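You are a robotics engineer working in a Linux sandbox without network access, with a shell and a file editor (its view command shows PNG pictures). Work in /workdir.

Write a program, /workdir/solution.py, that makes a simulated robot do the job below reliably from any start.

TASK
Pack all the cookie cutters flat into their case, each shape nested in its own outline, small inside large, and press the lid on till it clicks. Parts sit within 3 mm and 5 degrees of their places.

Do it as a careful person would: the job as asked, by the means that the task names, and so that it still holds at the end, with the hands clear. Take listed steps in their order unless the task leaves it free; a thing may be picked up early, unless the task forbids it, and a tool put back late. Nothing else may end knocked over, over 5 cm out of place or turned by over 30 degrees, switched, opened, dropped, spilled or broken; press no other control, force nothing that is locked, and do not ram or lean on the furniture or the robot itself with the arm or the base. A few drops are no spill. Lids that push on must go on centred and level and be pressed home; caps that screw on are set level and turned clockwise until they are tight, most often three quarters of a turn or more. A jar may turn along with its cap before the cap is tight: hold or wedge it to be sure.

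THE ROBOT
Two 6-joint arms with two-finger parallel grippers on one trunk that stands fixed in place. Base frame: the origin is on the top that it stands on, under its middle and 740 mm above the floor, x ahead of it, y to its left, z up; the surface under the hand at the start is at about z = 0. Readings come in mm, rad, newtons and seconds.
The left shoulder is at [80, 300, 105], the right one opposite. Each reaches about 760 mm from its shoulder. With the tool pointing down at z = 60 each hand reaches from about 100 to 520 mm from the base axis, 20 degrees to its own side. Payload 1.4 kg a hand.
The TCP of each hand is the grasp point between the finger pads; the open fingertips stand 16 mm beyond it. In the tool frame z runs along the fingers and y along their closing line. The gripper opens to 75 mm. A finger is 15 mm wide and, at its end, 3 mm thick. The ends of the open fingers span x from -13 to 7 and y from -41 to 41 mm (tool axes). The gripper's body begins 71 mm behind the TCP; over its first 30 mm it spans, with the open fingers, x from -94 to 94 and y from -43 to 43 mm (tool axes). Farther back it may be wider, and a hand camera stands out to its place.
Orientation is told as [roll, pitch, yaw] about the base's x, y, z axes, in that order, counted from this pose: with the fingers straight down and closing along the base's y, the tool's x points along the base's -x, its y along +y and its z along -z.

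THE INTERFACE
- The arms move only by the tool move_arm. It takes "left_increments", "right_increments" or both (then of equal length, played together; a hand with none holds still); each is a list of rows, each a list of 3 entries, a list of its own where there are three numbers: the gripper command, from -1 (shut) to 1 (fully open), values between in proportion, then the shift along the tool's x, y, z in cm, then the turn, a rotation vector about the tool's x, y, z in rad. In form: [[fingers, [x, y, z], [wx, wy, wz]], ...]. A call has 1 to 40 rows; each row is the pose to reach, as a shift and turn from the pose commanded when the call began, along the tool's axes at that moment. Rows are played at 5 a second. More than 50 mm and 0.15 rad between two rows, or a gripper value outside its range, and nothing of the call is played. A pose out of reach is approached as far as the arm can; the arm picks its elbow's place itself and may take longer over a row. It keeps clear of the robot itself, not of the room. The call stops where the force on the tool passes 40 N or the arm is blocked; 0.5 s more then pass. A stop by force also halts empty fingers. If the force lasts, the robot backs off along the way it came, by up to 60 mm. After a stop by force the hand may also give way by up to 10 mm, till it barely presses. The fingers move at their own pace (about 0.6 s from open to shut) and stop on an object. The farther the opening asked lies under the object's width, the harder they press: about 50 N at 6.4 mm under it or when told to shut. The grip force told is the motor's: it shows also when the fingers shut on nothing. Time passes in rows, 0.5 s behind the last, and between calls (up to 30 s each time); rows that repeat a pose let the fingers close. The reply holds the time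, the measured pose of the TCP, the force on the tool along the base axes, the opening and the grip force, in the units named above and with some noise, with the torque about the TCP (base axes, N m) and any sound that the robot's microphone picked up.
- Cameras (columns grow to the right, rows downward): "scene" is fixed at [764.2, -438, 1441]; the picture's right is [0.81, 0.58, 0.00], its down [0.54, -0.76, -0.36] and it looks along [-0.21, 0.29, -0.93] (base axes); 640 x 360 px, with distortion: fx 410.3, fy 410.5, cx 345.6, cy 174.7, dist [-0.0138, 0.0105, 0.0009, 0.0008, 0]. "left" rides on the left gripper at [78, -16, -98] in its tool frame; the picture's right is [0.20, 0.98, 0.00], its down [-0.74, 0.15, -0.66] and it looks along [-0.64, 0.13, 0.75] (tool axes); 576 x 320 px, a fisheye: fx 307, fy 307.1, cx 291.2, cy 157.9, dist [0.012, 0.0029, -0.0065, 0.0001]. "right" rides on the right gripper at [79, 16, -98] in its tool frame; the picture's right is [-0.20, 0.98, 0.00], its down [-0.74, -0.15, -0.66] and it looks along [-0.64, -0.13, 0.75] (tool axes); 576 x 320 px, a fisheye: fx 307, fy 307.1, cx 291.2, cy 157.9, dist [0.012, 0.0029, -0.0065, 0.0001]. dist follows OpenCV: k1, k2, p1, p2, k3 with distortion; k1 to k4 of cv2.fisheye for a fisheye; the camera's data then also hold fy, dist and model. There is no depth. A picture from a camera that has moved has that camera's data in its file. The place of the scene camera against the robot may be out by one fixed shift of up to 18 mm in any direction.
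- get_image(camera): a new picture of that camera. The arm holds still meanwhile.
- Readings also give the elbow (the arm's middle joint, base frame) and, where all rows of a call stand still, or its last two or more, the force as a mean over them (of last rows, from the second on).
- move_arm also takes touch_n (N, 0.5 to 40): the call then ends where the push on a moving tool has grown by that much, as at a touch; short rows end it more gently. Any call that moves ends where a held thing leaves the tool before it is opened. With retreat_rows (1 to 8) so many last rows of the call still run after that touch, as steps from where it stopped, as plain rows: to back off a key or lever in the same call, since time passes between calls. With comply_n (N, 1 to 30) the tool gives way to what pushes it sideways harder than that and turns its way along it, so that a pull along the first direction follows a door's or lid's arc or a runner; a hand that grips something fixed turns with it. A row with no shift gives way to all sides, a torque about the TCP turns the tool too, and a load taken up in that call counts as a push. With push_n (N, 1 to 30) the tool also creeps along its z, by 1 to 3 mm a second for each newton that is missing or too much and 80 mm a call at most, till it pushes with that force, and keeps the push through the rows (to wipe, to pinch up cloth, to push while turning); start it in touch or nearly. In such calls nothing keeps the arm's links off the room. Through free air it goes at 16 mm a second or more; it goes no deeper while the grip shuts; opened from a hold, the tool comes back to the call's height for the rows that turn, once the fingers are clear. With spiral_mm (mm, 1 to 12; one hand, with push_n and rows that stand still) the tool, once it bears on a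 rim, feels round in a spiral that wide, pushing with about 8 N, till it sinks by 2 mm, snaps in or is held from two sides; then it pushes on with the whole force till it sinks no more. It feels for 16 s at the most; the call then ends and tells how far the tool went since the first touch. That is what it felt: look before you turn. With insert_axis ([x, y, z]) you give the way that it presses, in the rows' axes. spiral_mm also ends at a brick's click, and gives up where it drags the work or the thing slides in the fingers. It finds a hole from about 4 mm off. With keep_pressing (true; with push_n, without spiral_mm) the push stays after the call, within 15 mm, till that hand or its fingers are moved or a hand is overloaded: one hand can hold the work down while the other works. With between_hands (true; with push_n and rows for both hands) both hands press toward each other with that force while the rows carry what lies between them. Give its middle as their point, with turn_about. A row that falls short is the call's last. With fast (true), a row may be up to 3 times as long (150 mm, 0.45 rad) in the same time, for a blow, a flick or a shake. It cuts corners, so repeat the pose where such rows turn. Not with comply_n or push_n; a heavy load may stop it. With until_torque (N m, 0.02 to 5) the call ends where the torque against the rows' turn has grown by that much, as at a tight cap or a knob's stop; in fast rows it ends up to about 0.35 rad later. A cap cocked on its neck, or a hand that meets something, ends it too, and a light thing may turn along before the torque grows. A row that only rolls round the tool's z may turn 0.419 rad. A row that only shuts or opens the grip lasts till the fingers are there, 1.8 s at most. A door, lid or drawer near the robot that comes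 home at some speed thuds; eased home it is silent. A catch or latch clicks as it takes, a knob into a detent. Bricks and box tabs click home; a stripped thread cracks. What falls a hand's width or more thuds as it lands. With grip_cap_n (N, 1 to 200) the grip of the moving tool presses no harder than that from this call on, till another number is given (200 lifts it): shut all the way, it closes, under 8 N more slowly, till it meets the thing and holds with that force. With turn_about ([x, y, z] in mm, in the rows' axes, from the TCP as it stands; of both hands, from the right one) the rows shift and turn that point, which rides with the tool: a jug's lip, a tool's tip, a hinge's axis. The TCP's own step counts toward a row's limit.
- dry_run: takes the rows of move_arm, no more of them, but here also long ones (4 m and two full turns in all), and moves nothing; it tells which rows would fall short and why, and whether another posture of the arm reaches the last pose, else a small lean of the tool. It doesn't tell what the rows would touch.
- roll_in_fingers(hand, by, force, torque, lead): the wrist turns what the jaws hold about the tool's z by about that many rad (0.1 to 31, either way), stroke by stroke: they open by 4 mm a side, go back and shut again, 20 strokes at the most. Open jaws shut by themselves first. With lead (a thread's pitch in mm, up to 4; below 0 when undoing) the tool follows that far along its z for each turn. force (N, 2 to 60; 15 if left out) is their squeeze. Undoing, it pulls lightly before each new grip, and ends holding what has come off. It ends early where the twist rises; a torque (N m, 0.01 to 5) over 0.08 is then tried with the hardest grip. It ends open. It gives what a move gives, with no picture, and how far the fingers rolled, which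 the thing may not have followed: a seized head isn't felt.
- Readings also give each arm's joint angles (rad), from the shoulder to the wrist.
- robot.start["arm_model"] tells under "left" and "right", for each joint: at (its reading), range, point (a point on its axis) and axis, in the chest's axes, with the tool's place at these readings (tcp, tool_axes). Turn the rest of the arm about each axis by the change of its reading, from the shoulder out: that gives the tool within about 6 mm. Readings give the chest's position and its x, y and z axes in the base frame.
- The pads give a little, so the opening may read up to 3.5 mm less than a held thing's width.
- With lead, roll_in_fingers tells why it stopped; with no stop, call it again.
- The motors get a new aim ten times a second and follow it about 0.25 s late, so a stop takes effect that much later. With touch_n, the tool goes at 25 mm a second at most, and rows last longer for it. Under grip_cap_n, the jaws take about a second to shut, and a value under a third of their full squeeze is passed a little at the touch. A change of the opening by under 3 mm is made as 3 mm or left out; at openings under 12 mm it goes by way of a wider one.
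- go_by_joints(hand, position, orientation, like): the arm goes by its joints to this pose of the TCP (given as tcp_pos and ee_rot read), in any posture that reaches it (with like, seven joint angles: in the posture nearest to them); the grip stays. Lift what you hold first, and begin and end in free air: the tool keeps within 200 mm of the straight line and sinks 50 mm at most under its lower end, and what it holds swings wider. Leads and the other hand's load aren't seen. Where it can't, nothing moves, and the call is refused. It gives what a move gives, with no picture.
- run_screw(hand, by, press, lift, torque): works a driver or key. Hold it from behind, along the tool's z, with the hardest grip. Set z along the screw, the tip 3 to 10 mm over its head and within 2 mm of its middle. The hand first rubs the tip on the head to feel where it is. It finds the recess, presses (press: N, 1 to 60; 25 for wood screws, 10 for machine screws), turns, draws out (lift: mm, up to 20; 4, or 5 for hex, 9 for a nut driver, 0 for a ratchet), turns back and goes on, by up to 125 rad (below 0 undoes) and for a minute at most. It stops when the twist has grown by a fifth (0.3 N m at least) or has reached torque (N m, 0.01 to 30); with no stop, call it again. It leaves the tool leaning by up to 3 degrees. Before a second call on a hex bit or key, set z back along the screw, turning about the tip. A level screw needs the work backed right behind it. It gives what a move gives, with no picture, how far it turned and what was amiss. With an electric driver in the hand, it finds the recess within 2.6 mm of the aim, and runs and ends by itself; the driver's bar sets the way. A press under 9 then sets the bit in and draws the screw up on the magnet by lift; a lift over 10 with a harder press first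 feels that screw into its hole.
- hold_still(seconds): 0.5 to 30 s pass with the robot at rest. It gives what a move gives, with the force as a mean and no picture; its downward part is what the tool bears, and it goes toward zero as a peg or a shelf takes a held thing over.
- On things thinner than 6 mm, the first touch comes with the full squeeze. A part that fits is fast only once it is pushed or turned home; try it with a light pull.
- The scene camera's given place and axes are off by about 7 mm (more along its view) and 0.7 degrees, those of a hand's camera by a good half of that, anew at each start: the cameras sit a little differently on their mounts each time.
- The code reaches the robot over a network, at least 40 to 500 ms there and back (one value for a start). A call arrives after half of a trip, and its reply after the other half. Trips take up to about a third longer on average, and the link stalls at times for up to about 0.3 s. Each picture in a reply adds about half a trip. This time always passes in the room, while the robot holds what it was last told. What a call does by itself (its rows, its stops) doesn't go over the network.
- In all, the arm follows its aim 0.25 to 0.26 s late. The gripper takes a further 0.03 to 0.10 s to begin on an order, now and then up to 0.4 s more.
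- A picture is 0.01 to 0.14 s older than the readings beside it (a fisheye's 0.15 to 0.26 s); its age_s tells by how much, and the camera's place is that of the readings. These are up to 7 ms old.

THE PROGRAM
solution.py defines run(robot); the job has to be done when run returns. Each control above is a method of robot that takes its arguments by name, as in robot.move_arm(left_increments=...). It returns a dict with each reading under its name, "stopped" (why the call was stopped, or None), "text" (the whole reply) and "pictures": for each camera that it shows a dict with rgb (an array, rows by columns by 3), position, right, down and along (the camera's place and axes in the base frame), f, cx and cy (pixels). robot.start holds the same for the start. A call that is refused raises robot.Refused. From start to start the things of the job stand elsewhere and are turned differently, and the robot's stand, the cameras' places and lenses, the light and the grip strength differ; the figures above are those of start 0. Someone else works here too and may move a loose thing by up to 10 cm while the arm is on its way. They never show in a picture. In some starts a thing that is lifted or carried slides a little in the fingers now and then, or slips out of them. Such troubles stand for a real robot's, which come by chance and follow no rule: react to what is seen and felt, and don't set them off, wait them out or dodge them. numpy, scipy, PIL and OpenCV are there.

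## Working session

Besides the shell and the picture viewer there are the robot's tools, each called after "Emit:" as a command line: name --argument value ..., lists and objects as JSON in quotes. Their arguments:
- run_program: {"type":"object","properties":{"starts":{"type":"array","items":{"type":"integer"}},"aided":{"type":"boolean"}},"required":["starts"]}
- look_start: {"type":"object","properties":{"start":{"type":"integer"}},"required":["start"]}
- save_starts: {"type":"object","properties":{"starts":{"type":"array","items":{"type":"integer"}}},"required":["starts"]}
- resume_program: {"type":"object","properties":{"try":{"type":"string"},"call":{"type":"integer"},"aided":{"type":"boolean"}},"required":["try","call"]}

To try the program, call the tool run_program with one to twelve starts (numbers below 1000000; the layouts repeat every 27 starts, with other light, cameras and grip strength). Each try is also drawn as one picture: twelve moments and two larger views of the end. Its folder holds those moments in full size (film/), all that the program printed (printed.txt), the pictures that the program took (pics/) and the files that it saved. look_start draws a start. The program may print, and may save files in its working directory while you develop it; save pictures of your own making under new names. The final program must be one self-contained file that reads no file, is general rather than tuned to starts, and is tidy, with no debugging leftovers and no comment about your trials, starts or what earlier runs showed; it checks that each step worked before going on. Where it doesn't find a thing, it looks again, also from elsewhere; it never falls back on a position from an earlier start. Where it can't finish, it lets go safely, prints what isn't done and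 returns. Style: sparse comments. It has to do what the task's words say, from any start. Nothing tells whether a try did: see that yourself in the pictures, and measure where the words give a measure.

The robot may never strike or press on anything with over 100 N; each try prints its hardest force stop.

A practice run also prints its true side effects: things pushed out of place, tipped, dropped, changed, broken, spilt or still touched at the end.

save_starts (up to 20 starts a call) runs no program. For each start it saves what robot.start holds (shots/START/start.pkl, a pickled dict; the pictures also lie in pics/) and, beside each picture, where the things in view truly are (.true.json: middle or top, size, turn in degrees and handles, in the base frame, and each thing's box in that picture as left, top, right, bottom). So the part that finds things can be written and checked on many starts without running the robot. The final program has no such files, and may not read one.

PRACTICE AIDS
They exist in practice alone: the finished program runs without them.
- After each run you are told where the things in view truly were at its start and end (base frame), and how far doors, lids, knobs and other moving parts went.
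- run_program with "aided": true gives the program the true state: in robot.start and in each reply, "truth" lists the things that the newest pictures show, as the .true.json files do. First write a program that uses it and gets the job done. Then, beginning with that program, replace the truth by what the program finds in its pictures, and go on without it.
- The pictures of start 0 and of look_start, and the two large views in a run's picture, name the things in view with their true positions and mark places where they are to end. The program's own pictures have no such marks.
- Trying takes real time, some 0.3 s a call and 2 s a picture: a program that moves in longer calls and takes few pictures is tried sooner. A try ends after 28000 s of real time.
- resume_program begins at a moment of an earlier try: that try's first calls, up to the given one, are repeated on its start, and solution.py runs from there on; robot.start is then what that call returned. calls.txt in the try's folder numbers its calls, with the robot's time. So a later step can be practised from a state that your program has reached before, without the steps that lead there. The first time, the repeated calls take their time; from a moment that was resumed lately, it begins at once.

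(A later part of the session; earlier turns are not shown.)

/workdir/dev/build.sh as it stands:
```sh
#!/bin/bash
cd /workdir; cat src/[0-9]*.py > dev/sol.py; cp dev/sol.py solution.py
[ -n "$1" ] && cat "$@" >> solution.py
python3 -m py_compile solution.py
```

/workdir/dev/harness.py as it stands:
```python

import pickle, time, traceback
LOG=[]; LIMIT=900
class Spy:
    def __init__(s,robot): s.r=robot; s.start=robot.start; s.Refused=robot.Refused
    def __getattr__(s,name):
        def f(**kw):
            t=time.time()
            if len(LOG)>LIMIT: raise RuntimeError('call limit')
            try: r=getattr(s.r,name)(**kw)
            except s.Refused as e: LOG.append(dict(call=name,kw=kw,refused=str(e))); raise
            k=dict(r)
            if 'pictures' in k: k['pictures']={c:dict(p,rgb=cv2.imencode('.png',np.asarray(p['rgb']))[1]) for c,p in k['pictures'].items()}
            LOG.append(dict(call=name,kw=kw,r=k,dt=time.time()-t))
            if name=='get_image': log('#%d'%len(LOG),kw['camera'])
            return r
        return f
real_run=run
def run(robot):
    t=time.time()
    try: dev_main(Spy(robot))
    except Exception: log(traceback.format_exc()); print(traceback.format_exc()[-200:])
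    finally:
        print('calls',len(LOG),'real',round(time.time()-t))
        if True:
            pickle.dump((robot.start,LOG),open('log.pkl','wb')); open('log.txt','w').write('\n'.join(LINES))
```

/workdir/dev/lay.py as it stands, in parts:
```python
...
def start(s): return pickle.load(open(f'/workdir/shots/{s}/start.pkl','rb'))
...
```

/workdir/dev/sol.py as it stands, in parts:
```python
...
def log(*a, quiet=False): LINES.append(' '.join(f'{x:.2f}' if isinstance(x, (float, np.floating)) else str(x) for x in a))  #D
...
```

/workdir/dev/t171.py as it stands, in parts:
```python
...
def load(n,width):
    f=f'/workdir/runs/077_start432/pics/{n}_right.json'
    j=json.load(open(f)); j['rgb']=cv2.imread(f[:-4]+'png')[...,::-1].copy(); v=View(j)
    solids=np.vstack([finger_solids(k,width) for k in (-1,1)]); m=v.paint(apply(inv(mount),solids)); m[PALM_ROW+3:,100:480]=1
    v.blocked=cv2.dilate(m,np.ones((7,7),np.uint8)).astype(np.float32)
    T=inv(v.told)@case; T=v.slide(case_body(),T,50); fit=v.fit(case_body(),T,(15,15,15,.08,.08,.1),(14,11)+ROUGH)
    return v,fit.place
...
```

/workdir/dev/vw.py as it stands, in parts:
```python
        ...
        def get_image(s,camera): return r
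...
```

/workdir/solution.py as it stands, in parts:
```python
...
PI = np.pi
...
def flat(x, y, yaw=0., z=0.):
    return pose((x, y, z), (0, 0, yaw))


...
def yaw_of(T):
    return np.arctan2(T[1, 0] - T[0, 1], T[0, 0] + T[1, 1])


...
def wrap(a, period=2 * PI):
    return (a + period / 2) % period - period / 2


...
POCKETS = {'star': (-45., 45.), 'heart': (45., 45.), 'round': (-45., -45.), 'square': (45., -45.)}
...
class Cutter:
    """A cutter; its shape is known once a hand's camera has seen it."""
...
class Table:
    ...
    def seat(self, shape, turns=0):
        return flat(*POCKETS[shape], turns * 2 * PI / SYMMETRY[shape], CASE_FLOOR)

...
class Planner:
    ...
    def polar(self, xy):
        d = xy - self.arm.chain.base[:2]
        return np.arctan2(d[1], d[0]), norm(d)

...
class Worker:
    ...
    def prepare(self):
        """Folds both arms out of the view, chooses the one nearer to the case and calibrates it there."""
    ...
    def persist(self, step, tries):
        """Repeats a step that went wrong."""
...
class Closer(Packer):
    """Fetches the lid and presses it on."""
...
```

```bash
cd /workdir && cat src/75_pack.py
```

```text
class Packer(Worker):
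    """Packs the cutters from the smallest on, each larger one lowered over those in its pocket."""

    def __init__(self, robot):
        super().__init__(robot)
        self.redone = dict.fromkeys(POCKETS, 0)

    def fit_packed(self, view, case, cutter, spread, reaches=(6, 4, 3, 2, 2), shift=np.eye(4)):
        others = [(c.body, case @ c.place) for c in self.table.nests[cutter.shape] if c is not cutter]
        others += self.load_in_view() + [(case_body(), case)]
        return view.fit(cutter.body, case @ cutter.place @ shift, spread, reaches, others)

    def seek_packed(self, view, case, cutter):
        """Fits a cutter that lies flat in its pocket, but may have been pushed."""
        spread = (3, 3, .3, .008, .008, .08)
        fit = self.fit_packed(view, case, cutter, spread)
        shifts = [flat(*xy) for xy in np.r_[circle(4, 6), circle(8, 10)]] + [flat(0, 0, .2), flat(0, 0, -.2)]
        if not fit.good(.72):
            fit = best_fit([fit] + [self.fit_packed(view, case, cutter, spread, shift=T) for T in shifts], 20)
        return fit

    def see_inner(self, view, case, cutter):
        """Measures a packed cutter that the held one partly hides, the more so the lower it is."""
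        high = (inv(case) @ self.sight)[2, 3] > CASE_FLOOR + HEIGHT + 9
        spread = (2, 2, .3, .008, .008, .05)
        fit = self.seek_packed(view, case, cutter) if high else self.fit_packed(view, case, cutter, spread)
        steady = self.fit_packed(view, case, cutter, (.1, .1, .1, .002, .002, .002), (2, 2))
        log('  nest', cutter.level, high, fit.share, steady.share, fit.count, twist(inv(self.table.seat(cutter.shape)) @ inv(case) @ fit.place) * [1, 1, 1, 1e3, 1e3, 1e3], quiet=True)  #D
        if fit.good(min(max(steady.share + .17, .5), .75), 20):
            cutter.place = levelled(inv(case) @ fit.place, CASE_FLOOR)
        elif high and not steady.good(.3, 10):
            raise Trouble(f'the {cutter} does not show in its pocket')

    def see_pocket(self, seat, over_nest):
        """Where the held cutter has to go: on its seat, or else round the one that stands there."""
        view, cutter, before = self.look(), self.held, self.table.case
        case = self.see_case(view)
        self.see_held(view, case)
        if case is None or gap(before, self.table.case)[0] > 20:
            raise Trouble('the case is not where it was')
        if over_nest:
            inner = self.table.nests[cutter.shape][-1]
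            self.see_inner(view, case, inner)
            turn = wrap(yaw_of(inner.place) - yaw_of(seat), 2 * PI / SYMMETRY[cutter.shape])
            seat = flat(*inner.place[:2, 3], yaw_of(seat) + turn, CASE_FLOOR)
        goal = self.arm.camera() @ case @ seat
        if cutter.shape == 'round':
            goal = goal @ flat(0, 0, yaw_of(inv(goal) @ self.arm.tool() @ self.grasp))
        return goal

    def line_up(self, seat, over_nest, height):
        """Holds the cutter a little above a height, such that the shoulder lowers it onto its goal there."""
        arm, cutter = self.arm, self.held
        lean = np.interp(self.plan.polar(arm.tool()[:2, 3])[1], (170, 300), (.02, .035))
        tolerance = np.array([.55, .55, 2.2, lean, lean, 1 if cutter.shape == 'round' else .022])
        threaded = bool(self.table.nests[cutter.shape]) and not over_nest
        for attempt in range(9):
            goal = raised(self.see_pocket(seat, over_nest), height)
            rise, *turn = arm.miss(self.grasp, goal)[2:5]
            cocked = threaded and norm(turn) > .09
            stop = arm.swung(goal, max(rise + 1, 4.5) if cocked else np.clip(rise, 4.5, 6))
            miss = arm.miss(self.grasp, stop)
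            log('line up', height, rise, miss * [1, 1, 1, 1e3, 1e3, 1e3], norm(miss / tolerance))  #D
            if norm(miss / tolerance / [1, 1, 1.5, 2, 2, 1]) < 1.15 + .15 * attempt and not cocked:
                return goal
            if self.plan.rate(goal @ inv(self.grasp), arm.width, [cutter.shape], 0) == np.inf:
                raise Trouble(f'the {cutter} sits too badly in the fingers')
            if rise < 2.5:
                arm.sink(self.grasp, stop)
            if attempt % 3 == 2:
                arm.anchor()
            if not threaded and (norm(miss[:2]) > 5 or miss[2] > 8 or norm(miss[3:]) > .08):
                self.move([arm.angles(raised(stop, 4) @ inv(self.grasp))], step=8)
            arm.trim(self.grasp, stop, tolerance, 4 + int(max(miss[2], 0) / 6))
        raise Trouble(f'the {cutter} could not be lined up')

    def pass_rim(self, seat, over_nest, rim):
        """Lowers the held cutter past a rim of that height."""
        arm = self.arm
        for _ in range(4):
            goal = self.line_up(seat, over_nest, rim - 1)
            arm.sink(self.grasp, raised(goal, -min(5.5, rim - 1.5)))
            miss = arm.miss(self.grasp, self.see_pocket(seat, over_nest))
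            log('passed', rim, miss * [1, 1, 1, 1e3, 1e3, 1e3])  #D
            if miss[2] + 20 * norm(miss[3:5]) < max(rim - 2, 4) and norm(miss[:2]) < 2.5:
                return
            aside = arm.miss(self.grasp, goal)
            if norm(aside[:2]) > 2 and self.table.nests[self.held.shape]:  # it would hook the inner one on its way up
                arm.trim(self.grasp, raised(goal, aside[2] + 1), np.array([1, 1, 2, .05, .05, 1]), 2)
            arm.sink(self.grasp, raised(goal, 5))
            if over_nest and miss[2] < rim + 2:
                self.move([arm.angles(raised(goal, 25) @ inv(self.grasp))], step=8)
        raise Trouble(f'the {self.held} does not go in')

    def centre_nest(self, seat, rim):
        """Steers the held cutter past its seat, so that its wall pushes a stray one inside it to the middle."""
        cutter = self.held
        inner = max(self.table.nests[cutter.shape], key=lambda c: norm((c.place - seat)[:2, 3]))
        off = (inner.place - seat)[:2, 3]
        if norm(off) > 1.7:
            play = (NEST_STEP - WALL) * (inner.level - cutter.level)
            log('SHEPHERD', str(inner), off)  #D
            self.line_up(flat(*-unit(off) * (play - .7)) @ seat, False, rim - 1)
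            inner.place = flat(*-off + .7 * unit(off)) @ inner.place

    def settle(self, seat):
        """Takes the held cutter down to the floor of its pocket."""
        arm, nest = self.arm, self.table.nests[self.held.shape]
        rim = CASE_RIDGE - CASE_FLOOR if self.held.level == 0 else 2.5
        if nest:
            self.pass_rim(seat, True, HEIGHT)
        try:
            if nest:  # pushed high up, the inner ones would tip and jam
                arm.sink(self.grasp, raised(self.table.case @ seat, rim + 4), plumb=True)
                log('slid', arm.miss(self.grasp, self.table.case @ seat) * [1, 1, 1, 1e3, 1e3, 1e3])  #D
                self.centre_nest(seat, rim)
            self.pass_rim(seat, False, rim)
        except Trouble:
            miss = arm.miss(self.grasp, self.table.case @ seat)
            log('LOW trouble', miss)  #D
            aside, over = (6, 18) if nest else (3, 12)
            if arm.width < self.held_width - 12 or norm(miss[:2]) > aside or miss[2] > over:
                raise
            arm.sink(self.grasp, self.table.case @ seat, plumb=True)

    def insert(self):
        """Sets the held cutter into its pocket. False if this grip does not allow it."""
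        arm, plan, table, cutter = self.arm, self.plan, self.table, self.held
        if arm is not self.main or not table.due(cutter) or tilt_of(self.grasp @ DOWN) > .63 or arm.width < 15:
            return False
        seats = [table.seat(cutter.shape, k) for k in range(SYMMETRY[cutter.shape])]
        costs = [plan.rate_fine(table.case @ seat @ inv(self.grasp), arm.width + 14, [cutter.shape]) for seat in seats]
        for seat in (seats[k] for k in np.argsort(costs)[:8] if costs[k] < np.inf):
            goal = arm.angles(table.case @ seat @ inv(self.grasp))
            path = self.way_to(plan.lifted(goal, HEIGHT + 15), [goal])
            if path:
                break
            plan.shunned.append(self.goal)
        else:
            return False
        self.travel(path)
        self.settle(seat)
        cutter.place = levelled(inv(table.case) @ arm.tool() @ self.grasp, CASE_FLOOR)
        table.nests[cutter.shape].append(cutter)
        self.let_go()
        self.check_nest(cutter.shape, at_hand=True)
        return True

    def off_seat(self, cutter):
        """A packed cutter's distance from its seat in mm, and its turn or lean in degrees."""
        off = inv(self.table.seat(cutter.shape)) @ cutter.place
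        turn = wrap(yaw_of(off), 2 * PI / SYMMETRY[cutter.shape]) * (cutter.shape != 'round')
        return norm(off[:3, 3]), np.degrees(max(abs(turn), tilt_of(off), abs(off[2, 3]) / 30))

    def measure_nest(self, view, case, nest):
        """How far each cutter of a nest is off its seat; nan for those that do not show."""
        outer, off = nest[-1], np.full((len(nest), 2), np.nan)
        lying, free = self.seek_packed(view, case, outer), self.fit_packed(view, case, outer, (4, 4, 4, .1, .1, .1))
        log('CHECK', str(outer), lying.share, free.share, twist(inv(case @ self.table.seat(outer.shape)) @ lying.place)[:2], twist(inv(case @ self.table.seat(outer.shape)) @ free.place)[:5] * [1, 1, 1, 1e3, 1e3])  #D
        if lying.good(max(.62, free.share - .12)):
            outer.place = levelled(inv(case) @ lying.place, CASE_FLOOR)
            off[-1] = self.off_seat(outer)
        elif free.good(.75):
            outer.place = inv(case) @ free.place
            off[-1] = self.off_seat(outer)
        for k, cutter in reversed(list(enumerate(nest[:-1]))):
            fit = self.fit_packed(view, case, cutter, (1.5, 1.5, .3, .008, .008, .03), (4, 3, 2, 2))
            if fit.good(.6, 20):
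                cutter.place = levelled(inv(case) @ fit.place, CASE_FLOOR)
                off[k] = self.off_seat(cutter)
        log('  inner', off.ravel())  #D
        return off

    def check_nest(self, shape, at_hand=False):
        """Looks at a nest, from more sides if in doubt, and marks a cutter that has to be set in anew."""
        table, nest, sights = self.table, self.table.nests[shape], []
        limit = np.minimum(np.array([2.15, 3.8]) * (1 + .1 * self.redone[shape]), (2.9, 4.8))
        if nest[-1].level > 0:  # the next larger cutter will centre this nest
            limit[0] = 4.5
        for attempt in range(-at_hand, 4):
            target = apply(table.case @ table.seat(shape), HEIGHT * UP)
            view = self.go_and_look(target, attempt) if attempt >= 0 else self.look()
            case = self.see_case(view)
            if case is None:
                self.find_case()
                continue
            off = self.measure_nest(view, case, nest)
            if np.isfinite(off[-1]).all():
                sights.append(off)
                bad = np.ma.median(np.ma.masked_invalid(sights), axis=0).filled(0) > limit
                unseen = nest[-1].level == 0 and np.isnan(sights).all(0).any()
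                if len(sights) == 3 or not (bad.any() or unseen):
                    break
        if sights and not bad.any():
            return
        self.redone[shape] += 1
        if not sights:
            cutter = table.unpack(shape)
            trouble, cutter.shape = Trouble(f'the {cutter} does not show in its pocket'), None
            raise trouble
        nest[np.argmax(bad[:, 1]) if bad[:, 1].any() else -1].faulty = True
        raise Trouble(f'the {nest[np.argmax(bad.any(1))]} is not on its seat')

    def find_cutter(self, spot):
        """Looks for the cutter that the table has at a spot. None if there is none."""
        near = spot.place[:2, 3]
        for attempt in range(3):
            view = self.go_and_look(np.r_[near, HEIGHT / 2], attempt + self.setbacks)
            cutter = self.spot_cutter(view, spot.level, near, 40 + 40 * attempt)
            if cutter:
                self.table.remove(spot)
                return cutter
        log('PHANTOM', str(spot), near)  #D
        self.table.remove(spot)
        self.table.empty_spots.append(spot)
        self.survey()
        return None

    def search(self, level):
        """Looks all over the table for a cutter, first where the scene picture does not show it bare."""
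        table = self.table
        unknown = cv2.blur(np.float32(table.top.top & ~table.top.bare), (61, 61))
        targets = [xy for xy in GRID[::58, ::58].reshape(-1, 2)
                   if table.overhang[cell(xy)] < 30 and self.plan.polar(xy)[1] < 780 and xy[0] > 0]
        for xy in [table.case[:2, 3]] + sorted(targets, key=lambda xy: -unknown[cell(xy)]):
            view = self.go_and_look(np.r_[xy, HEIGHT / 2], len(self.plan.shunned), heights=(150, 200))
            self.spot_cutter(view, level, xy, 130)
            self.survey()
            spots = [c for c in table.loose if c.level == level]
            if spots:
                return spots
        table.empty_spots.clear()
        raise Trouble(f'a {SIZES[level]} cutter was not found')

    def take(self, spot):
        """Picks a cutter up, across it or else by a wall. False if there is no way to it."""
        cutter, plan = spot if spot.shape else self.find_cutter(spot), self.plan
        if cutter is None:
            return False
        # From above, one on its side shows too few edges for a closer look; the wide open fingers need none.
        if cutter.on_side and self.pick(cutter, lambda: plan.straddles(cutter), lambda cutter: None):
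            return True
        return (self.pick(cutter, lambda: plan.picks(cutter, cutter.place), self.see_again)
                or self.pick(cutter, lambda: plan.pinches(cutter), self.see_again))

    def fetch(self, spot):
        """Takes a cutter or one that is in its way, with the other arm if need be."""
        cutter = spot if spot.shape else self.find_cutter(spot)
        if cutter is None:
            return
        xy = cutter.place[:2, 3]
        by_wall = self.table.covers(xy, cutter.radius + 20) and not self.table.covers(xy)
        if by_wall and self.setbacks > 5 and self.shove(cutter):
            return
        near = [c for c in self.table.loose if gap(c.place, cutter.place)[0] < c.radius + cutter.radius + 25]
        near.sort(key=lambda c: c.level)
        around = [c for c in near if c.level < cutter.level and norm((c.place - cutter.place)[:2, 3]) < 15]
        if any(self.take(c) for c in dict.fromkeys(around + [cutter] + near) if c in self.table.loose):
            return
        if self.nearer_to_idle(cutter):
            self.change_arms()
            if self.take(cutter):
                return
        if self.setbacks and not self.table.covers(xy) and self.shove(cutter):
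            return
        trouble, cutter.shape = Trouble(f'there is no clear way to the {cutter}'), None
        raise trouble

    def next_cutter(self):
        """The cutter to take next: one that lies amiss in the case, else one of the smallest. None if all are in."""
        table = self.table
        strays = [c for c in table.loose if table.covers(c.place[:2, 3]) and table.missing(c.level)]
        if strays:
            return max(strays, key=lambda c: c.place[2, 3])
        for shape, nest in table.nests.items():
            if any(cutter.faulty for cutter in nest):
                return table.unpack(shape)
        for level in (3, 2, 1, 0):
            if table.missing(level):
                spots = [c for c in table.loose if c.level == level] or self.search(level)
                return min(spots, key=lambda c: abs(self.plan.polar(c.place[:2, 3])[1] - 330) - 1000 * bool(c.shape))
        return None

    def stow(self):
        """Packs the held cutter, or else stands it aside for a better grip."""
        cutter, plan = self.held, self.plan
        self.attempts += 1
        if self.attempts > 1:
            self.find_case()
        if self.attempts > 2 or not self.insert():
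            self.set_aside(lambda place: any(grip.cost < 50 for grip in plan.picks(cutter, place)))
            if self.attempts > 1 and self.table.nests[cutter.shape]:
                self.check_nest(cutter.shape)
        self.survey()

    def pack_next(self):
        """Packs one more cutter. True once all are in and have been looked over."""
        if self.held is None:
            if self.arm is not self.main:
                self.change_arms()
            cutter = self.next_cutter()
            if cutter is None:
                for shape in POCKETS:
                    self.check_nest(shape)
                return True
            self.fetch(cutter)
        if self.held is not None:
            self.stow()
        return False

    def pack(self):
        if not any(self.persist(self.pack_next, 14) for _ in range(60)):
            raise Trouble('the cutters did not all go in')
```

```bash
cd /workdir && cat > dev/m20.py <<'E'
LIMIT=330
def dev_main(robot):
    robot.start["pictures"]["scene"]=robot.get_image(camera="scene")["pictures"]["scene"]
    P=Closer(robot)
    for shape in POCKETS:
        P.table.nests[shape]=[Cutter(l,P.table.seat(shape),shape) for l in range(3 if shape=='round' else 2,-1,-1)]
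    P.table.case=flat(438,-198,-PI/4); P.table.trust['case']=.68
    P.prepare()
    fl=P.find_lid
    def find():
        lid=fl(); t=[t for t in P.arm.reply.get('truth',[]) if 'lid' in t['name']]; R=P.plan.polar(lid.place[:2,3])[1]
        log('LIDAT',P.arm.side,lid.place[:3,3],R,np.degrees(wrap(yaw_of(lid.place)-P.plan.polar(lid.place[:2,3])[0],PI/2)),[(x['centre'],x['yaw']) for x in t])
        return lid
    P.find_lid=find
    P.persist(P.fetch_lid,5)
    print('done')
E
dev/build.sh dev/harness.py dev/m20.py; python3 - <<'E'
import json,glob,numpy as np
for s in range(27):
    f=glob.glob(f'/workdir/shots/{s}/pics/*scene*.true.json')
    j=json.load(open(f[0]))
    things=j if isinstance(j,list) else j.get('things',j)
    for t in things:
        if 'lid' in t.get('name',''):
            x,y=t['centre'][:2]; print(s,t['centre'],t['yaw'],round(np.hypot(x-80,y+300)),round(np.hypot(x-80,y-300)))
E
```

```text
0 [805.0, -118.0, 21.0] 120.0 747 837
1 [590.0, -389.0, 21.0] 24.0 518 857
2 [742.0, -263.0, 21.0] 69.0 663 869
3 [807.0, -121.0, 21.0] 89.0 749 840
4 [736.0, -189.0, 21.0] -134.0 665 818
5 [721.0, -90.0, 21.0] 75.0 675 750
6 [793.0, 60.0, 21.0] 30.0 799 752
7 [779.0, -188.0, 21.0] -32.0 708 852
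8 [681.0, -60.0, 21.0] -38.0 647 701
9 [789.0, -202.0, 21.0] -37.0 716 869
10 [791.0, -276.0, 21.0] 71.0 711 915
11 [781.0, -172.0, 21.0] -168.0 713 845
12 [798.0, -156.0, 21.0] 43.0 732 851
13 [694.0, -154.0, 21.0] -58.0 631 764
14 [685.0, -235.0, 21.0] -131.0 608 808
15 [-120.0, -189.0, 21.0] -111.0 229 528
16 [761.0, -124.0, 21.0] -64.0 703 802
17 [702.0, -578.0, 21.0] 35.0 681 1076
18 [733.0, -230.0, 21.0] -120.0 657 841
19 [706.0, -102.0, 21.0] -140.0 657 744
20 [668.0, -44.0, 21.0] 7.0 641 681
21 [700.0, -99.0, 21.0] -119.0 652 737
22 [388.0, -206.0, 21.0] 71.0 322 592
23 [756.0, -276.0, 21.0] -28.0 676 888
24 [-115.0, -159.0, 21.0] 165.0 241 499
25 [759.0, -208.0, 21.0] 85.0 685 848
26 [809.0, -181.0, 21.0] 135.0 739 873
```

Emit:
resume_program --try "082_start469" --call 875 --aided true

```text
start 469: the program ran to its end; ended at 1542 s after 180 calls; force stops 0; side effects: none; picture: runs/083_start469/film.png
truly, at the start (base frame, mm): large star cutter middle [237.0, 108.0, 11.0], turned -69.0 degrees; medium star cutter middle [253.0, -218.0, 11.0], turned -123.0 degrees; small star cutter middle [430.0, 23.0, 11.0], turned -77.0 degrees; large heart cutter middle [543.0, -349.0, 11.0], turned -152.0 degrees; medium heart cutter middle [513.0, -69.0, 11.0], turned 150.0 degrees; small heart cutter middle [566.0, 0.0, 11.0], turned 61.0 degrees; large round cutter middle [734.0, -546.0, 11.0], turned 82.0 degrees; medium round cutter middle [299.0, -389.0, 11.0], turned 68.0 degrees; small round cutter middle [435.0, -495.0, 11.0], turned 180.0 degrees; tiny round cutter middle [302.0, -92.0, 11.0], turned 95.0 degrees; large square cutter middle [363.0, -335.0, 11.0], turned 63.0 degrees; medium square cutter middle [143.0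, -267.0, 11.0], turned 49.0 degrees; small square cutter middle [373.0, -12.0, 11.0], turned -151.0 degrees; cutter case lid middle [791.0, -276.0, 21.0], turned 71.0 degrees; cookie cutter case middle [438.0, -198.0, 18.0], turned -45.0 degrees
truly, at the end (base frame, mm): large star cutter middle [441.0, -136.0, 19.0], turned -117.0 degrees; medium star cutter middle [436.0, -135.0, 19.0], turned 99.0 degrees; small star cutter middle [439.0, -132.0, 19.0], turned 26.0 degrees; large heart cutter middle [501.0, -198.0, 19.0], turned -45.0 degrees; medium heart cutter middle [503.0, -198.0, 19.0], turned -45.0 degrees; small heart cutter middle [504.0, -197.0, 19.0], turned -45.0 degrees; large round cutter middle [374.0, -198.0, 19.0], turned 35.0 degrees; medium round cutter middle [375.0, -198.0, 19.0], turned 40.0 degrees; small round cutter middle [375.0, -198.0, 19.0], turned 134.0 degrees; tiny round cutter middle [375.0, -198.0, 19.0], turned 54.0 degrees; large square cutter middle [439.0, -262.0, 19.0], turned -45.0 degrees; medium square cutter middle [438.0, -262.0, 19.0], turned 135.0 degrees; small square cutter middle [438.0, -262.0, 19.0], turned -136.0 degrees; cutter case lid middle [823.0, -287.0, 21.0], turned 80.0 degrees; cookie cutter case middle [438.0, -198.0, 18.0], turned -45.0 degrees
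Trying again: the fingers missed the lid.
Trying again: the fingers did not get down beside the lid.
Trying again: the fingers missed the lid.
Trying again: the fingers missed the lid.
 line 2681, in dev_main
    P.persist(P.fetch_lid,5)
    ~~~~~~~~~^^^^^^^^^^^^^^^
  File "solution.py", line 2103, in persist
    raise Trouble(trouble)
<run_path>.Trouble: the fingers missed the lid

calls 180 real 383
```

```bash
cd /workdir && cp dev/final_082.py solution.py && grep -v '^#' runs/083_start469/log.txt | cut -c1-230 | head -120
```

```text
survey  [0. 0.]
follow [ 5.6  3.6  1.7 -2.6 16.  -1.6] [ 1  1  1 -1  1  1]
follow [-2.3  0.6 -8.5  2.1 -2.1  5.2] [ 1 -1  1  1  1 -1]
survey  [0. 0.]
follow [ 1.   0.5 -8.3 12.2 -9.6  1.4] [-1 -1 -1 -1 -1  0]
follow [-0.8  7.4 -7.8  4.  -1.6  5. ] [ 1  1 -1 -1  1 -1]
tip 1.12 [-2.6 -0.4] True [-0.6  1.1  0.1]
tip 0.89 [ 4.1 -0.1] False [-0.6  1.1  0.1]
case 0.69 245 [  0.9 -16.1  -5.5 -73.8  49.3 -33.5]
follow [ 2.   0.  -2.2  1.9  3.6 -0.3] [-1  1 -1  1 -1  1]
tip 1.02 [-0.1  0.3] True [-1.4  0.6  1.5]
tip 0.97 [2.2 0.3] True [-2.2 -0.1  2.9]
case 0.81 224 [-1.7  1.2 -0.8 -8.5  3.8  5.2]
follow [ 0.3  5.6 -7.   4.9  3.2 -4.8] [-1 -1  1 -1 -1  1]
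tip 1.03 [ 0.2 -0.2] True [-2.2 -0.1  2.9]
tip 0.98 [0.4 0.7] True [-2.1 -0.2  3. ]
case 0.71 213 [ 0.1  1.4 -0.1 -0.5  8.9  3. ]
follow [ 3.3  1.8  0.7 -0.8  5.   5.8] [-1 -1  1  1  1 -1]
survey  [0. 0.]
SHIFT [21.  -2.2] 0.52 [39.  24.8]
survey  [21.  -2.2]
follow [  4.7 -11.8  18.7   8.   -5.9  -6. ] [ 1  0  0  1 -1  0]
survey  [21.  -2.2]
follow [-9.2 -3.2  8.1  7.3  5.9 -8. ] [-1  1 -1 -1  0 -1]
tip 1.08 [-0.3  0.1] True [-2.2 -0.1  3.1]
tip 1.17 [0.4 0.1] True [-2.2 -0.2  3.2]
lid 0.96 201 [41.4  5.7 -7.7  0.6  0.5 33.3]
LIDAT right [ 836.9 -255.8   -0.4] 778.16 -20.25 [([813.0, -257.0, 21.0], 74.0)]
follow [  3.5  25.7 -58.   16.7   1.6   0.6] [ 1  1 -1 -1  1  1]
follow [  4.7 -12.8  18.6  -8.1   2.6  -1.2] [-1  1  1 -1  0  0]
nudge [0.  3.5 0.  0.  0.  0. ] [ 2.   1.  -6.3 -2.8 -1.4  0.4] [ 0. 23.  0.  0.  0.  0.]
nudge [0.  5.5 0.  0.  0.  0. ] [ -0.4  20.4 -34.   19.3  -0.7  -0. ] [ 0.  24.9  0.   0.   0.   0. ]
push from [-3.5 -2.6  0.1] [ 779.6 -109.7    7.2] lid [ 836.9 -255.8] 1.27 778.16
follow [  8.6   0.5  -0.6 -12.6 -14.8  -1.1] [-1 -1  1  1 -1  1]
push to [-8.5 -2.9  0.7] [ 745.2 -193.8    6.6] lid [ 827.7 -304.7] 1.55 767.68
follow [ 2.1  4.6 -8.5  4.1  2.1  2.5] [ 1  1 -1  1  1  1]
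follow [ 0.   2.8  3.7 -3.6 -2.6 -0.1] [ 0 -1  0  1  0  0]
follow [ -3.    7.  -18.6  15.5   1.6  -0.5] [-1 -1  1 -1 -1 -1]
tip 1.09 [-0.2  0.3] True [-2.2 -0.2  3.3]
tip 1.18 [-0.2 -0.4] True [-2.3 -0.2  3.2]
lid 0.98 173 [  17.2  -13.9    0.    -2.2   -4.6 -149.8]
LIDAT right [ 841.4 -287.9    0. ] 781.53 -10.60 [([818.0, -289.0, 21.0], 81.0)]
pick lid [ 841.4 -287.9    0. ] cost 4.03 q [  13.7 1187.4  981.5 -256.9  221.5 1386.1] tilt 1.32 34.72
follow [-1.1  1.3 -9.9  9.4  1.8 -1.9] [ 1  1 -1 -1  1  1]
tip 1.10 [ 0.8 -0.6] True [-2.3 -0.4  3.1]
tip 0.90 [-0.8  0.6] False [-2.3 -0.4  3.1]
lid 0.98 80 [ -3.2  -1.5   0.6  -5.5 -11.7   3.7]
follow [ 1.8 -3.3 -4.2  8.8 -0.6  0.2] [-1  1  0 -1 -1  1]
tip 1.15 [0.2 0.2] True [-2.2 -0.4  3. ]
tip 0.73 [-0.6  0.7] False [-2.2 -0.4  3. ]
lid 0.83 72 [ 0.1 -0.5 -0.1  1.2 -5.4  0.3]
nudge [0.  0.  0.  7.1 9.2 0. ] [ 2.2 -0.8  1.3  1.8 11.2 -0.3] [ 0.  0.  0. 12. 14.  0.]
follow [ 4.6 -6.7  0.4 -1.4  3.2 -0.4] [-1  1 -1  1 -1  0]
glide [-0.4 -2.9 -5. ] 0.88
follow [ 5.8 -7.5  0.8 -1.   3.8  1.5] [-1  1 -1  1 -1  0]
glide [ 0.7 -0.9 -0.5] 0.80
follow [ 5.5 -3.9 -6.5 -2.9  0.8 -0.4] [-1  1 -1  1 -1 -1]
glide [-0.  -0.5 -1.5] 0.67
follow [ 5.2 -8.5 -6.5  0.4  3.   1. ] [-1  1 -1  1 -1  0]
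glide [ 0.6  0.5 -2.9] 0.53
STOP : [341.1, -303.1, 144.9] right joints allow a turn about the tool's z of: [0.524, -0.349] chest position: [-0.0, -0.0, 105.2] chest axes: [[1.0, 0.0, 0.0], [0.0, 1.0, 0.0], [0.0, 0.0, 1.0]] stops so far: 1 stopped in row 1 (r
take lid 17 0.00 [-0.3 -2.   6. ]
follow [ -4.4   0.1 -12.9  19.8  -2.9   1.5] [ 1 -1  1 -1  1  1]
TROUBLE the fingers missed the lid 
follow [ 0.  -6.1 -3.8 -5.2 -0.7  0.2] [ 0 -1  0  1  0  0]
survey  [21.  -2.2]
follow [-0.6 -1.2  5.9 -8.9 -0.2  3.1] [ 1 -1  1  1 -1 -1]
tip 1.06 [-0.7  0.4] True [-2.2 -0.2  3.2]
tip 1.18 [-0.2 -0.3] True [-2.2 -0.2  3. ]
lid 0.99 157 [ 4.2 -3.9  0.1 -1.7  0.2  1.4]
LIDAT right [ 846.5 -285.6   -0. ] 786.67 -10.10 [([824.0, -288.0, 21.0], 81.0)]
pick lid [ 846.5 -285.6   -0. ] cost 5.68 q [  13.9 1215.4  925.7 -230.9  224.4 1394.6] tilt 1.32 34.72
follow [-2.4  0.6  1.  -1.9 -4.5 -3.9] [ 1  1 -1 -1  1  1]
tip 1.11 [ 0.6 -0.3] True [-2.2 -0.4  2.9]
tip 0.87 [-0.4  0.5] False [-2.2 -0.4  2.9]
lid 0.98 81 [-2.2 -2.   0.3 -4.1 -3.6 -0.8]
follow [ 1.8 -5.9 -0.6  0.3 -0.1  2.3] [ 0  1 -1 -1  0  1]
tip 1.15 [0.1 0.3] True [-2.1 -0.3  2.8]
tip 0.77 [0.1 0.7] False [-2.1 -0.3  2.8]
lid 0.87 75 [ 0.1 -1.2 -0.2  1.3 -0.9 -1.6]
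nudge [ 0.   0.   0.  15.5 11.8  0. ] [ 1.3 -4.4  9.1  4.7 10.9 -0.2] [ 0.  0.  0. 17. 11.  0.]
nudge [0.  0.  0.  7.  4.  9.1] [-0.7 -0.8  1.6  4.8  2.7  6. ] [ 0.   0.   0.  22.  12.4 16. ]
follow [ 5.2 -0.6 -1.8 -5.6  4.2 -0.4] [-1  1 -1  1 -1 -1]
glide [-0.6 -3.2 -2.6] 0.79
follow [  4.1 -14.9  29.9 -23.6  -0.7   1.8] [-1  1 -1  1 -1  0]
glide [ 2.2 -0.1  0.3] 0.72
follow [  3.5  12.1 -35.7  14.9   2.4  -1. ] [-1  1 -1  1  0 -1]
glide [-1.9  0.7 -2.8] 0.48
follow [  3.   17.6 -66.7  -3.8  -1.2   4.1] [-1  1 -1  1 -1  0]
glide [ -1.1  -0.3 -15.7] 0.32
follow [-1.8 -1.1  0.7  7.   3.1  1.1] [ 1 -1  1 -1  1  1]
TROUBLE the fingers did not get down beside the lid 
follow [  0.  -11.7   7.   -7.1  -2.2  -0.1] [ 0 -1  0  1  0  0]
survey  [21.  -2.2]
follow [-0.5  1.5  8.1 -3.2 -1.6  0.1] [ 0 -1  1  1 -1 -1]
tip 1.08 [-0.7  0.4] True [-2.1 -0.1  3. ]
tip 1.18 [0.4 0.1] True [-2.1 -0.2  3.1]
lid 0.98 158 [ 2.4  4.8  0.6 -2.2  2.1 -0.9]
LIDAT right [ 844.6 -283.4    0. ] 784.80 -10.29 [([822.0, -287.0, 21.0], 81.0)]
pick lid [ 844.6 -283.4    0. ] cost 4.90 q [  15.1 1203.3  949.3 -243.3  225.6 1396. ] tilt 1.32 34.72
follow [ -2.5   0.7 -14.7   2.5  -4.   -2.4] [ 1  1 -1 -1  1  1]
tip 1.10 [ 0.6 -0.6] True [-2.2 -0.4  3. ]
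tip 0.98 [-0.6  0.4] True [-2.  -0.2  2.8]
lid 1.00 110 [-1.8 -0.9 -0.1  0.  -2.1  1.2]
follow [  1.4  -4.9  12.6 -10.3  -0.4  -0.8] [ 0  1  1 -1  0  1]
tip 1.15 [ 0.2 -0.2] True [-2.  -0.3  2.7]
tip 0.71 [0.2 0.5] False [-2.  -0.3  2.7]
lid 0.89 73 [-0.1 -0.3 -0.4  4.6 -2.8 -0.2]
follow [ 4.8 -5.1  8.7 -4.3  2.6 -0.8] [-1  1 -1  1 -1  0]
glide [ 0.7 -3.1 -0.5] 0.85
follow [ 5.8 -6.2 11.2 -5.2  4.6  1. ] [-1  1 -1  1 -1  0]
glide [ 0.7 -0.6 -0.1] 0.75
follow [ 6.9 -2.9  7.1 -5.6  5.1  1.6] [-1  1 -1  1 -1  0]
glide [ 0.3 -1.   0.2] 0.61
follow [  4.6  16.4  -6.2 -48.7  -4.8   1.5] [-1  1 -1  1 -1 -1]
glide [-2.4 -0.1 -2.4] 0.41
take lid 17 0.00 [ -0.4   1.6 -10.7]
follow [-0.2  6.3  5.4 -0.7  3.9 -0.5] [ 1 -1  1 -1  1  1]
TROUBLE the fingers missed the lid 
follow [ 0.  -1.1 -1.2 -0.1 -2.2 -0.9] [ 0 -1  0  1  0  0]
```

```bash
cd /workdir && sed -n '1,340p' src/50_arm.py
```

```text
class Joints:
    """Drives an arm by its joint angles, allowing for the friction and the play of its gears."""

    PLAY = np.array([2.6, 0, 0, 0, 0, 0]) / 1000
    GAIN = np.array([.6, .8, 1.1, .45, .4, .6])
    STICK = np.array([[5, 23, 15, 12, 14, 16], [5, 29, 24, 11, 14, 16]]) / 1000
    SCATTER = np.array([2.5, 3., 2.8, 1.2, 1.5, 2.5]) / 1000
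    STIFFNESS = np.array([80, 80, 80, 12, 10, 10]) * 1000

    def __init__(self, robot, side):
        self.robot, self.side, self.chain = robot, side, Chain(robot.start, side)
        self.drag = np.array([[4, 14, 9, 9, 8, 8], [4, 17, 17, 9, 8, 8]]) / 1000
        self.stick = self.STICK.copy()
        self.opening, self.q, self.heard = 75., np.zeros(6), ''
        self.read(robot.start)
        self.aim, self.sure = self.motor, False

    def read(self, reply):
        q = np.array(reply[self.side + '_joint angles'])[[0, 1, 3, 4, 5, 6]] - [0, 0, 0, 0, PI / 2, 0]
        if self.side == 'left':
            q *= [-1, 1, 1, 1, -1, -1]
        weight = np.array([10, 10, 10, 1500, 1500, 1500])
        J = self.chain.jacobian(q) * weight[:, None]
        miss = twist(inv(self.chain.forward(q)) @ read_pose(reply, self.side)) * weight
        self.motor = q + np.linalg.solve(J.T @ J + 2000 ** 2 * np.eye(6), J.T @ miss)
        self.q = np.clip(self.q, self.motor - self.PLAY, self.motor + self.PLAY)
        self.width = reply[self.side + '_finger_gap']
        self.heard += ' '.join(line for line in reply.get('text', '').splitlines() if 'heard' in line)
        self.reply = reply

    def balls(self, q):
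        """Centres and radii of balls that enclose the arm."""
        hand = apply(self.chain.forward(q), [[-35, 0, -95], [0, 0, 0], [80, 0, -105]])
        line = np.vstack([self.chain.base * [1, 1, 0], self.chain.base, self.chain.joints(q), hand])
        line = np.c_[line, (35, 40, 42, 40, 45, 60, 40, 30)]
        return (line[:-1] + np.linspace(0, 1, 7)[:, None, None] * np.diff(line, axis=0)).reshape(-1, 4)

    def jump(self, q):
        """Goes to joint angles by the robot's own way. This absolute order makes the commanded pose known."""
        T = self.chain.forward(q)
        angles = Rotation.from_matrix((T @ DOWN)[:3, :3]).as_euler('xyz')
        try:
            self.read(self.robot.go_by_joints(hand=self.side, position=T[:3, 3].tolist(), orientation=angles.tolist(),
                                              like=list(self.reply[self.side + '_joint angles'])))
        except self.robot.Refused:
            log('ANCHOR refused')  #D
            return
        self.aim, self.sure = (self.motor, False) if self.reply['stopped'] else (q, True)

    def anchor(self):
        self.jump(np.clip(self.motor, self.chain.low + [.03, .03, .05, .03, .03, .03], self.chain.high - .03))
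        self.doubt_friction(.01)

    def doubt_friction(self, limit):
        """Forgets what a touch may have added to the learned friction."""
        self.stick = np.clip(self.stick, self.STICK - limit, self.STICK + limit)

    def rows(self, path):
        back, rows, turn = inv(self.chain.forward(self.aim)), [], np.zeros(3)
        for q in path:
            d = twist(back @ self.chain.forward(q))
            turn = min(d[3:], d[3:] - 2 * PI * unit(d[3:]), key=lambda w: norm(w - turn))
            rows.append([self.opening / 37.5 - 1, (d[:3] / 10).tolist(), turn.tolist()])
        return {self.side + '_increments': rows}

    def objection(self, path):
        """What the robot has against a path: None, or 'way', or 'end' if its last pose is at fault."""
        orders = self.in_range(self.orders(path, 38.)[0])
        text = self.robot.dry_run(**self.rows(orders[::-((len(orders) - 1) // 40 + 1)][::-1]))['text']
        log('dry', text[:200], quiet=True) if 'short' in text else 0  #D
        return None if 'short' not in text else 'end' if 'no clear posture' in text else 'way'

    def in_range(self, path):
        return np.clip(path, self.chain.low + .002, self.chain.high - .002)

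    def play(self, path, **options):
        """Plays joint angles as rows and tells whether they ran to their end."""
        for k in range(0, len(path), 24):
            part = self.in_range(path[k:k + 24])
            self.read(self.robot.move_arm(**self.rows(part), **options))
            self.aim = part[-1]
            if self.reply['stopped'] or 'out of reach' in self.reply['text'] or 'short' in self.reply['text']:
                log('STOP', self.reply['text'].split('_elbow')[-1].replace('\n', ' ')[:400])  #D
                self.aim, self.sure = self.motor, False
                return False
        return True

    def grip(self, opening, **options):
        self.opening = min(opening, 75.)
        self.play([self.aim], **options)

    def spaced(self, path, step, careful=True):
        """The path after its first point, cut into rows of at most step mm."""
        fine = [a + (b - a) * k / 4 for a, b in zip(path, path[1:]) for k in range(4)] + path[-1:]
        poses = [self.chain.forward(q) for q in fine]
        sizes = [max(np.multiply(gap(A, B), (1, 330))) for A, B in zip(poses, poses[1:])]
        # Quick moves of a stretched arm read as a large force.
        sizes = np.maximum(sizes, [np.abs(b - a)[1:3].max() * 300 / max(a[2] - FOREARM_BEND, .15) * careful
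                                   for a, b in zip(fine, fine[1:])])
        length = np.r_[0, np.cumsum(sizes) + 1e-6 * np.arange(1, len(fine))]
        marks = np.linspace(0, length[-1], int(length[-1] / step) + 2)[1:]
        return list(np.array([np.interp(marks, length, column) for column in np.array(fine).T]).T)

    def friction(self, table, way, q):
        """How far an order has to lead each joint that goes that way. The shoulder's friction grows with its load."""
        return way * table[(way < 0).astype(int), range(6)] * [1, 1.25 * self.chain.loads(q)[0] + .25, 1, 1, 1, 1]

    def orders(self, path, step):
        """Rows that lead each joint along a path by its friction, with the joints' last ways and changes."""
        link, way, legs = self.q, np.zeros(6), [[self.aim]]
        for q in path:
            change = q - link
            if (change * way < -.002)[1:3].any():  # a heavy joint has to arrive before it turns back
                legs.append(legs[-1][-1:])
            way = np.where(np.abs(change) > .002, np.sign(change), way)
            link = np.where(np.abs(change) > .002, q, link)
            legs[-1].append(q + self.friction(self.drag, way, q) + way * self.PLAY)
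        return [q for leg in legs for q in self.spaced(leg, step) + leg[-1:] * 2], way, change

    def follow(self, path, step=38., free=True, **options):
        """Runs through joint angles and, in free air, learns the joints' friction from where they stop."""
        orders, way, change = self.orders(path, step)
        self.q = self.q - 10 * way
        done = self.play(orders, **options)
        log('follow', (self.q - path[-1]) * 1000, way.astype(int), quiet=True)  #D
        if done and free:
            short = (path[-1] - self.q) * way * (np.abs(change) > .008)
            self.drag[(way < 0).astype(int), range(6)] += np.clip(.3 * short, -.003, .003)
        return done

    def pressed(self, q, force):
        """The order that makes the tool bear down with that force where it rests at q."""
        return q - force * self.chain.jacobian(q)[:3].T @ self.chain.forward(q)[2, :3] / self.STIFFNESS

    def nudge(self, change, free=True):
        """Shifts joints by small angles with one pulse just past their static friction."""
        before, sign, way, joint = self.motor, np.sign(change), (change < 0).astype(int), np.arange(6)
        turn = np.where(change != 0, self.q + change + sign * self.PLAY - before, 0)
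        peak, end = before + self.friction(self.stick, sign, before) + turn / self.GAIN, before + turn
        if not self.play(self.spaced([self.aim, peak], 46., False) + self.spaced([peak, end], 46., False) + [end]):
            raise Trouble('the arm was stopped')
        short = (end - self.motor) * sign * free
        log('nudge', turn * 1000, (self.motor - before) * 1000, self.stick[way, joint] * abs(sign) * 1000, quiet=True)  #D
        self.stick[way, joint] = np.clip(self.stick[way, joint] + np.clip(.6 * short / self.GAIN, -.006, .005), 0, .06)

    def best_nudge(self, J, miss):
        """The joint shifts that best undo a weighted miss, given that each shift scatters."""
        best, least, size = np.zeros(6), dot(miss, miss), dot(J.T, J.T)
        for used in itertools.product((False, True), repeat=6):
            used = np.array(used)
            if used.any() and not (used[2] and self.q[2] < FOREARM_BEND + .45):  # a stretched elbow jumps
                A, change = J[:, used], np.zeros(6)
                change[used] = np.linalg.solve(A.T @ A + np.diag(.012 * size[used] + 1), A.T @ miss)
                cost = norm(J @ change - miss) ** 2 + dot(size, used * self.SCATTER ** 2 + .012 * change ** 2)
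                if cost < least:
                    best, least = change, cost
        return best


FINGER = np.array([[16, -7.1, 5.5, 2.1], [-15.2, -30, 8, 6.2], [-49.8, -47, 8.3, 20.5], [-63.7, -64, 9.7, 24]])


def finger_solids(side, width):
    """A finger as three wedges, in the tool's frame."""
    cuts = np.array([[[x, side * (width / 2 + .8 + y), z] for x in (back, front) for y in (0, thick)]
                     for z, back, front, thick in FINGER])
    return np.concatenate([cuts[:-1], cuts[1:]], axis=1)


class Arm(Joints):
    """An arm that learns from its camera how its true pose differs from the readings.

    The state of the Kalman filter: joint offsets (6), sag under load (3), the
    camera's seat (6), and x, y, yaw of the case (3) and of one other thing (3).
    """

    SLOT = {'case': slice(15, 18), 'thing': slice(18, 21)}

    def __init__(self, robot, side):
        super().__init__(robot, side)
        self.state = np.r_[np.zeros(6), .018, -.03, .03, np.zeros(12)]
        self.cover = np.diag(np.r_[.002, [.04] * 5, .012, .025, .03, [4.] * 3, [.007] * 3, [1e3] * 6] ** 2)
        self.seat, self.seated = pose((79, 16 if side == 'right' else -16, -98)), False
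        self.last_look = self.q

    def offsets(self, q, state):
        return state[:6] + np.r_[0, state[6:9] * (self.chain.loads(q) - [.6, .35, 0]), 0, 0]

    def tool(self, q=None, state=None):
        q, state = self.q if q is None else q, self.state if state is None else state
        return self.chain.forward(q + self.offsets(q, state))

    def mount(self, state=None):
        state = self.state if state is None else state
        return pose(state[9:12], state[12:15]) @ self.seat

    def camera(self):
        return self.tool() @ self.mount()

    def angles(self, T):
        """The readings at which the tool truly has pose T."""
        q = self.chain.inverse(T)
        return q - self.offsets(q - self.state[:6], self.state)

    def margin(self, T):
        """How far the joints stay from their ends at pose T, both truly and as they read."""
        return min(self.chain.margin(self.angles(T)), (self.chain.inverse(T)[2] - FOREARM_BEND - .1) / 2)

    def folded(self, radius, swing=0.):
        """A pose of the tool near the arm's foot, pointing down."""
        return hand_pose(*self.chain.base[:2] + radius * unit_at(swing), 100, swing, 0)

    def parked(self):
        """A pose of the tool high enough for the other hand to pass under it."""
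        return hand_pose(*self.chain.base[:2] + (250, 0), 420, 0, 1.2)

    def loosen(self):
        """Allows for a change of the joints' offsets, as under a new load."""
        self.cover[:6, :6] += np.diag([.002, .008, .008, .012, .008, .008]) ** 2

    def look(self, empty):
        """A picture of the hand's camera, with the gripper marked as blocking it."""
        view = View(self.robot.get_image(camera=self.side)['pictures'][self.side])
        if not self.seated:
            self.seat, self.seated = inv(read_pose(self.reply, self.side)) @ view.told, True
        moved, self.last_look = np.abs(self.q - self.last_look).sum(), self.q
        self.cover[:12, :12] += np.diag([.002] * 6 + [0] * 3 + [.25] * 3) ** 2 * moved
        if empty and self.width > 12:
            for side in (-1, 1):
                self.find_fingertip(view, finger_solids(side, self.width))
        solids = np.vstack([finger_solids(side, self.width) for side in (-1, 1)])
        mask = view.paint(apply(inv(self.mount()), solids))
        mask[PALM_ROW + 3:, 100:480] = 1
        view.blocked = cv2.dilate(mask, np.ones((7, 7), np.uint8)).astype(np.float32)
        view.mount, view.slot = self.mount(), (self.width / 2 + 2) * (self.width > 28)
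        return view

    def correct(self, predict, noise, gate):
        """One iterated Kalman step; predict gives the miss for a state."""
        state = self.state
        for _ in range(3):
            miss = predict(state)
            J = np.array([predict(state + 1e-5 * e) - miss for e in np.eye(len(state))]).T / 1e-5
            S = J @ self.cover @ J.T + noise(J)
            miss = miss + J @ (self.state - state)
            K = np.linalg.solve(S, J @ self.cover).T
            state = self.state - K @ miss
        if miss @ np.linalg.solve(S, miss) > gate ** 2:
            return False
        self.state, self.cover = state, self.cover - K @ S @ K.T
        return True

    def find_fingertip(self, view, solids):
        """Learns the camera's seat, which changes a little with the posture, from where a fingertip shows."""
        def pixel(state):
            return view.pixel(apply(inv(self.mount(state)), solids[0, :4].mean(0)))

        tip = pixel(self.state)
        u, v = (tip - [20, 16]).astype(int)
        shape = view.paint(apply(inv(self.mount()), solids), (u, v), (40, 44), 8).astype(np.float32)
        shape = cv2.GaussianBlur(cv2.resize(shape, (40, 44), interpolation=cv2.INTER_AREA), (0, 0), .7)
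        window = cv2.GaussianBlur(view.rgb[v - 26:v + 70, u - 26:u + 66].max(2), (0, 0), .7)
        edge, slope = np.dstack(np.gradient(-shape)), np.dstack(np.gradient(window))
        slope /= np.sqrt(cv2.dilate(dot(slope, slope), np.ones((5, 5))) + 9)[..., None]
        score = cv2.matchTemplate(slope, edge, cv2.TM_CCORR) * norm(edge).max() / dot(edge, edge).sum()
        _, best, _, at = cv2.minMaxLoc(cv2.resize(score, None, fx=10, fy=10, interpolation=cv2.INTER_CUBIC))
        seen = tip + (np.array(at) + .5) / 10 - 26.5
        took = best > .92 and self.correct(lambda state: pixel(state) - seen, lambda J: np.eye(2) * .7 ** 2, 4)  #D
        log('tip', best, seen - tip, took, self.state[9:12], quiet=True)  #D
        return  #D
        if best > .92:
            self.correct(lambda state: pixel(state) - seen, lambda J: np.eye(2) * .7 ** 2, 4)

    def place_of(self, slot, state=None):
        return flat(*(self.state if state is None else state)[self.SLOT[slot]])

    def learn(self, slot, fit, fresh=False):
        """Takes in the sight of a thing that stands flat on the table, and tells where it is."""
        def miss(state):
            camera = self.tool(self.q, state) @ self.mount(state)
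            return twist(inv(camera @ fit.place) @ self.place_of(slot, state))

        def noise(J):
            play = J[:, :6] * np.array([3, 1, 1, 1.5, 2, 2]) / 1000
            floor = np.array([.3, .3, .6, .006, .006, .004]) ** 2
            return 3 * np.linalg.inv(fit.information) + np.diag(floor) + play @ play.T

        part = self.SLOT[slot]
        self.cover[part, part] += np.diag([1, 1, .02]) ** 2 * (slot == 'thing')
        if fresh or not self.correct(miss, noise, 6):
            T = self.camera() @ fit.place
            self.state[part] = T[0, 3], T[1, 3], yaw_of(T)
            self.cover[part] = self.cover[:, part] = 0
            self.cover[part, part] = np.diag([100., 100., .3]) ** 2
            self.correct(miss, noise, 6)
        return self.place_of(slot)

    def miss(self, point, goal, q=None):
        """How a frame that rides on the tool lies off a goal, along and about the goal's axes."""
        return twist(inv(goal) @ self.tool(q) @ point)

    def turns_for(self, point, goal, shift):
        """The turns of the base, the shoulder and the wrist that shift such a frame along the goal's axes."""
        joints = np.array([BY_BASE, BY_SHOULDER, BY_WRIST])
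        J = np.array([self.miss(point, goal, self.q + 1e-5 * e) - self.miss(point, goal) for e in joints]).T / 1e-5
        return np.linalg.solve(J[:3], shift) @ joints

    def trim(self, point, goal, tolerance, tries=4):
        """Nudges on till the readings have the frame within the tolerance of the goal."""
        for _ in range(tries):
            now = self.miss(point, goal)
            if norm(now / tolerance) < 1:
                break
            J = np.array([self.miss(point, goal, self.q + 1e-5 * e) - now for e in np.eye(6)]).T / 1e-5
            now[2] = np.clip(now[2], -7, 7)
            change = self.best_nudge(J / np.c_[tolerance], -now / tolerance)
            if not change.any():
                break
            self.nudge(change * min(1, .04 / np.abs(change).max()))

    def shoulder_turn(self, T, drop, plumb=False):
        """Joint changes that lower pose T by the shoulder. Near the arm's foot the wrist keeps the way plumb."""
        reach = norm(T[:2, 3] - self.chain.base[:2]) - SHOULDER
        if reach < 240 or plumb:
            return self.turns_for(inv(self.tool()) @ T, pose(T[:3, 3]), (0, 0, -drop)) * (BY_SHOULDER + BY_WRIST)
        return BY_SHOULDER * drop / reach

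    def swung(self, T, rise):
        return self.tool(self.q - self.shoulder_turn(T, rise)) @ inv(self.tool()) @ T

    def sink(self, point, goal, plumb=False):
        """Brings a frame to the goal's height by the shoulder, in short steps, unless it is pushed aside."""
        start, way = self.q, self.shoulder_turn(goal, 1., plumb)
        self.doubt_friction(.005)
        for attempt in range(6):
            miss, on_course = self.miss(point, goal), start + way * (self.q - start)[1] / way[1]
            if abs(miss[2]) < 1.2 or miss[2] > 0 and norm((miss - self.miss(point, goal, on_course))[:2]) > 1.5:
                break
            self.nudge(way * min(miss[2], 3. if way[3] else 4.) + (on_course - self.q) * (way != 0), free=attempt == 0)
```

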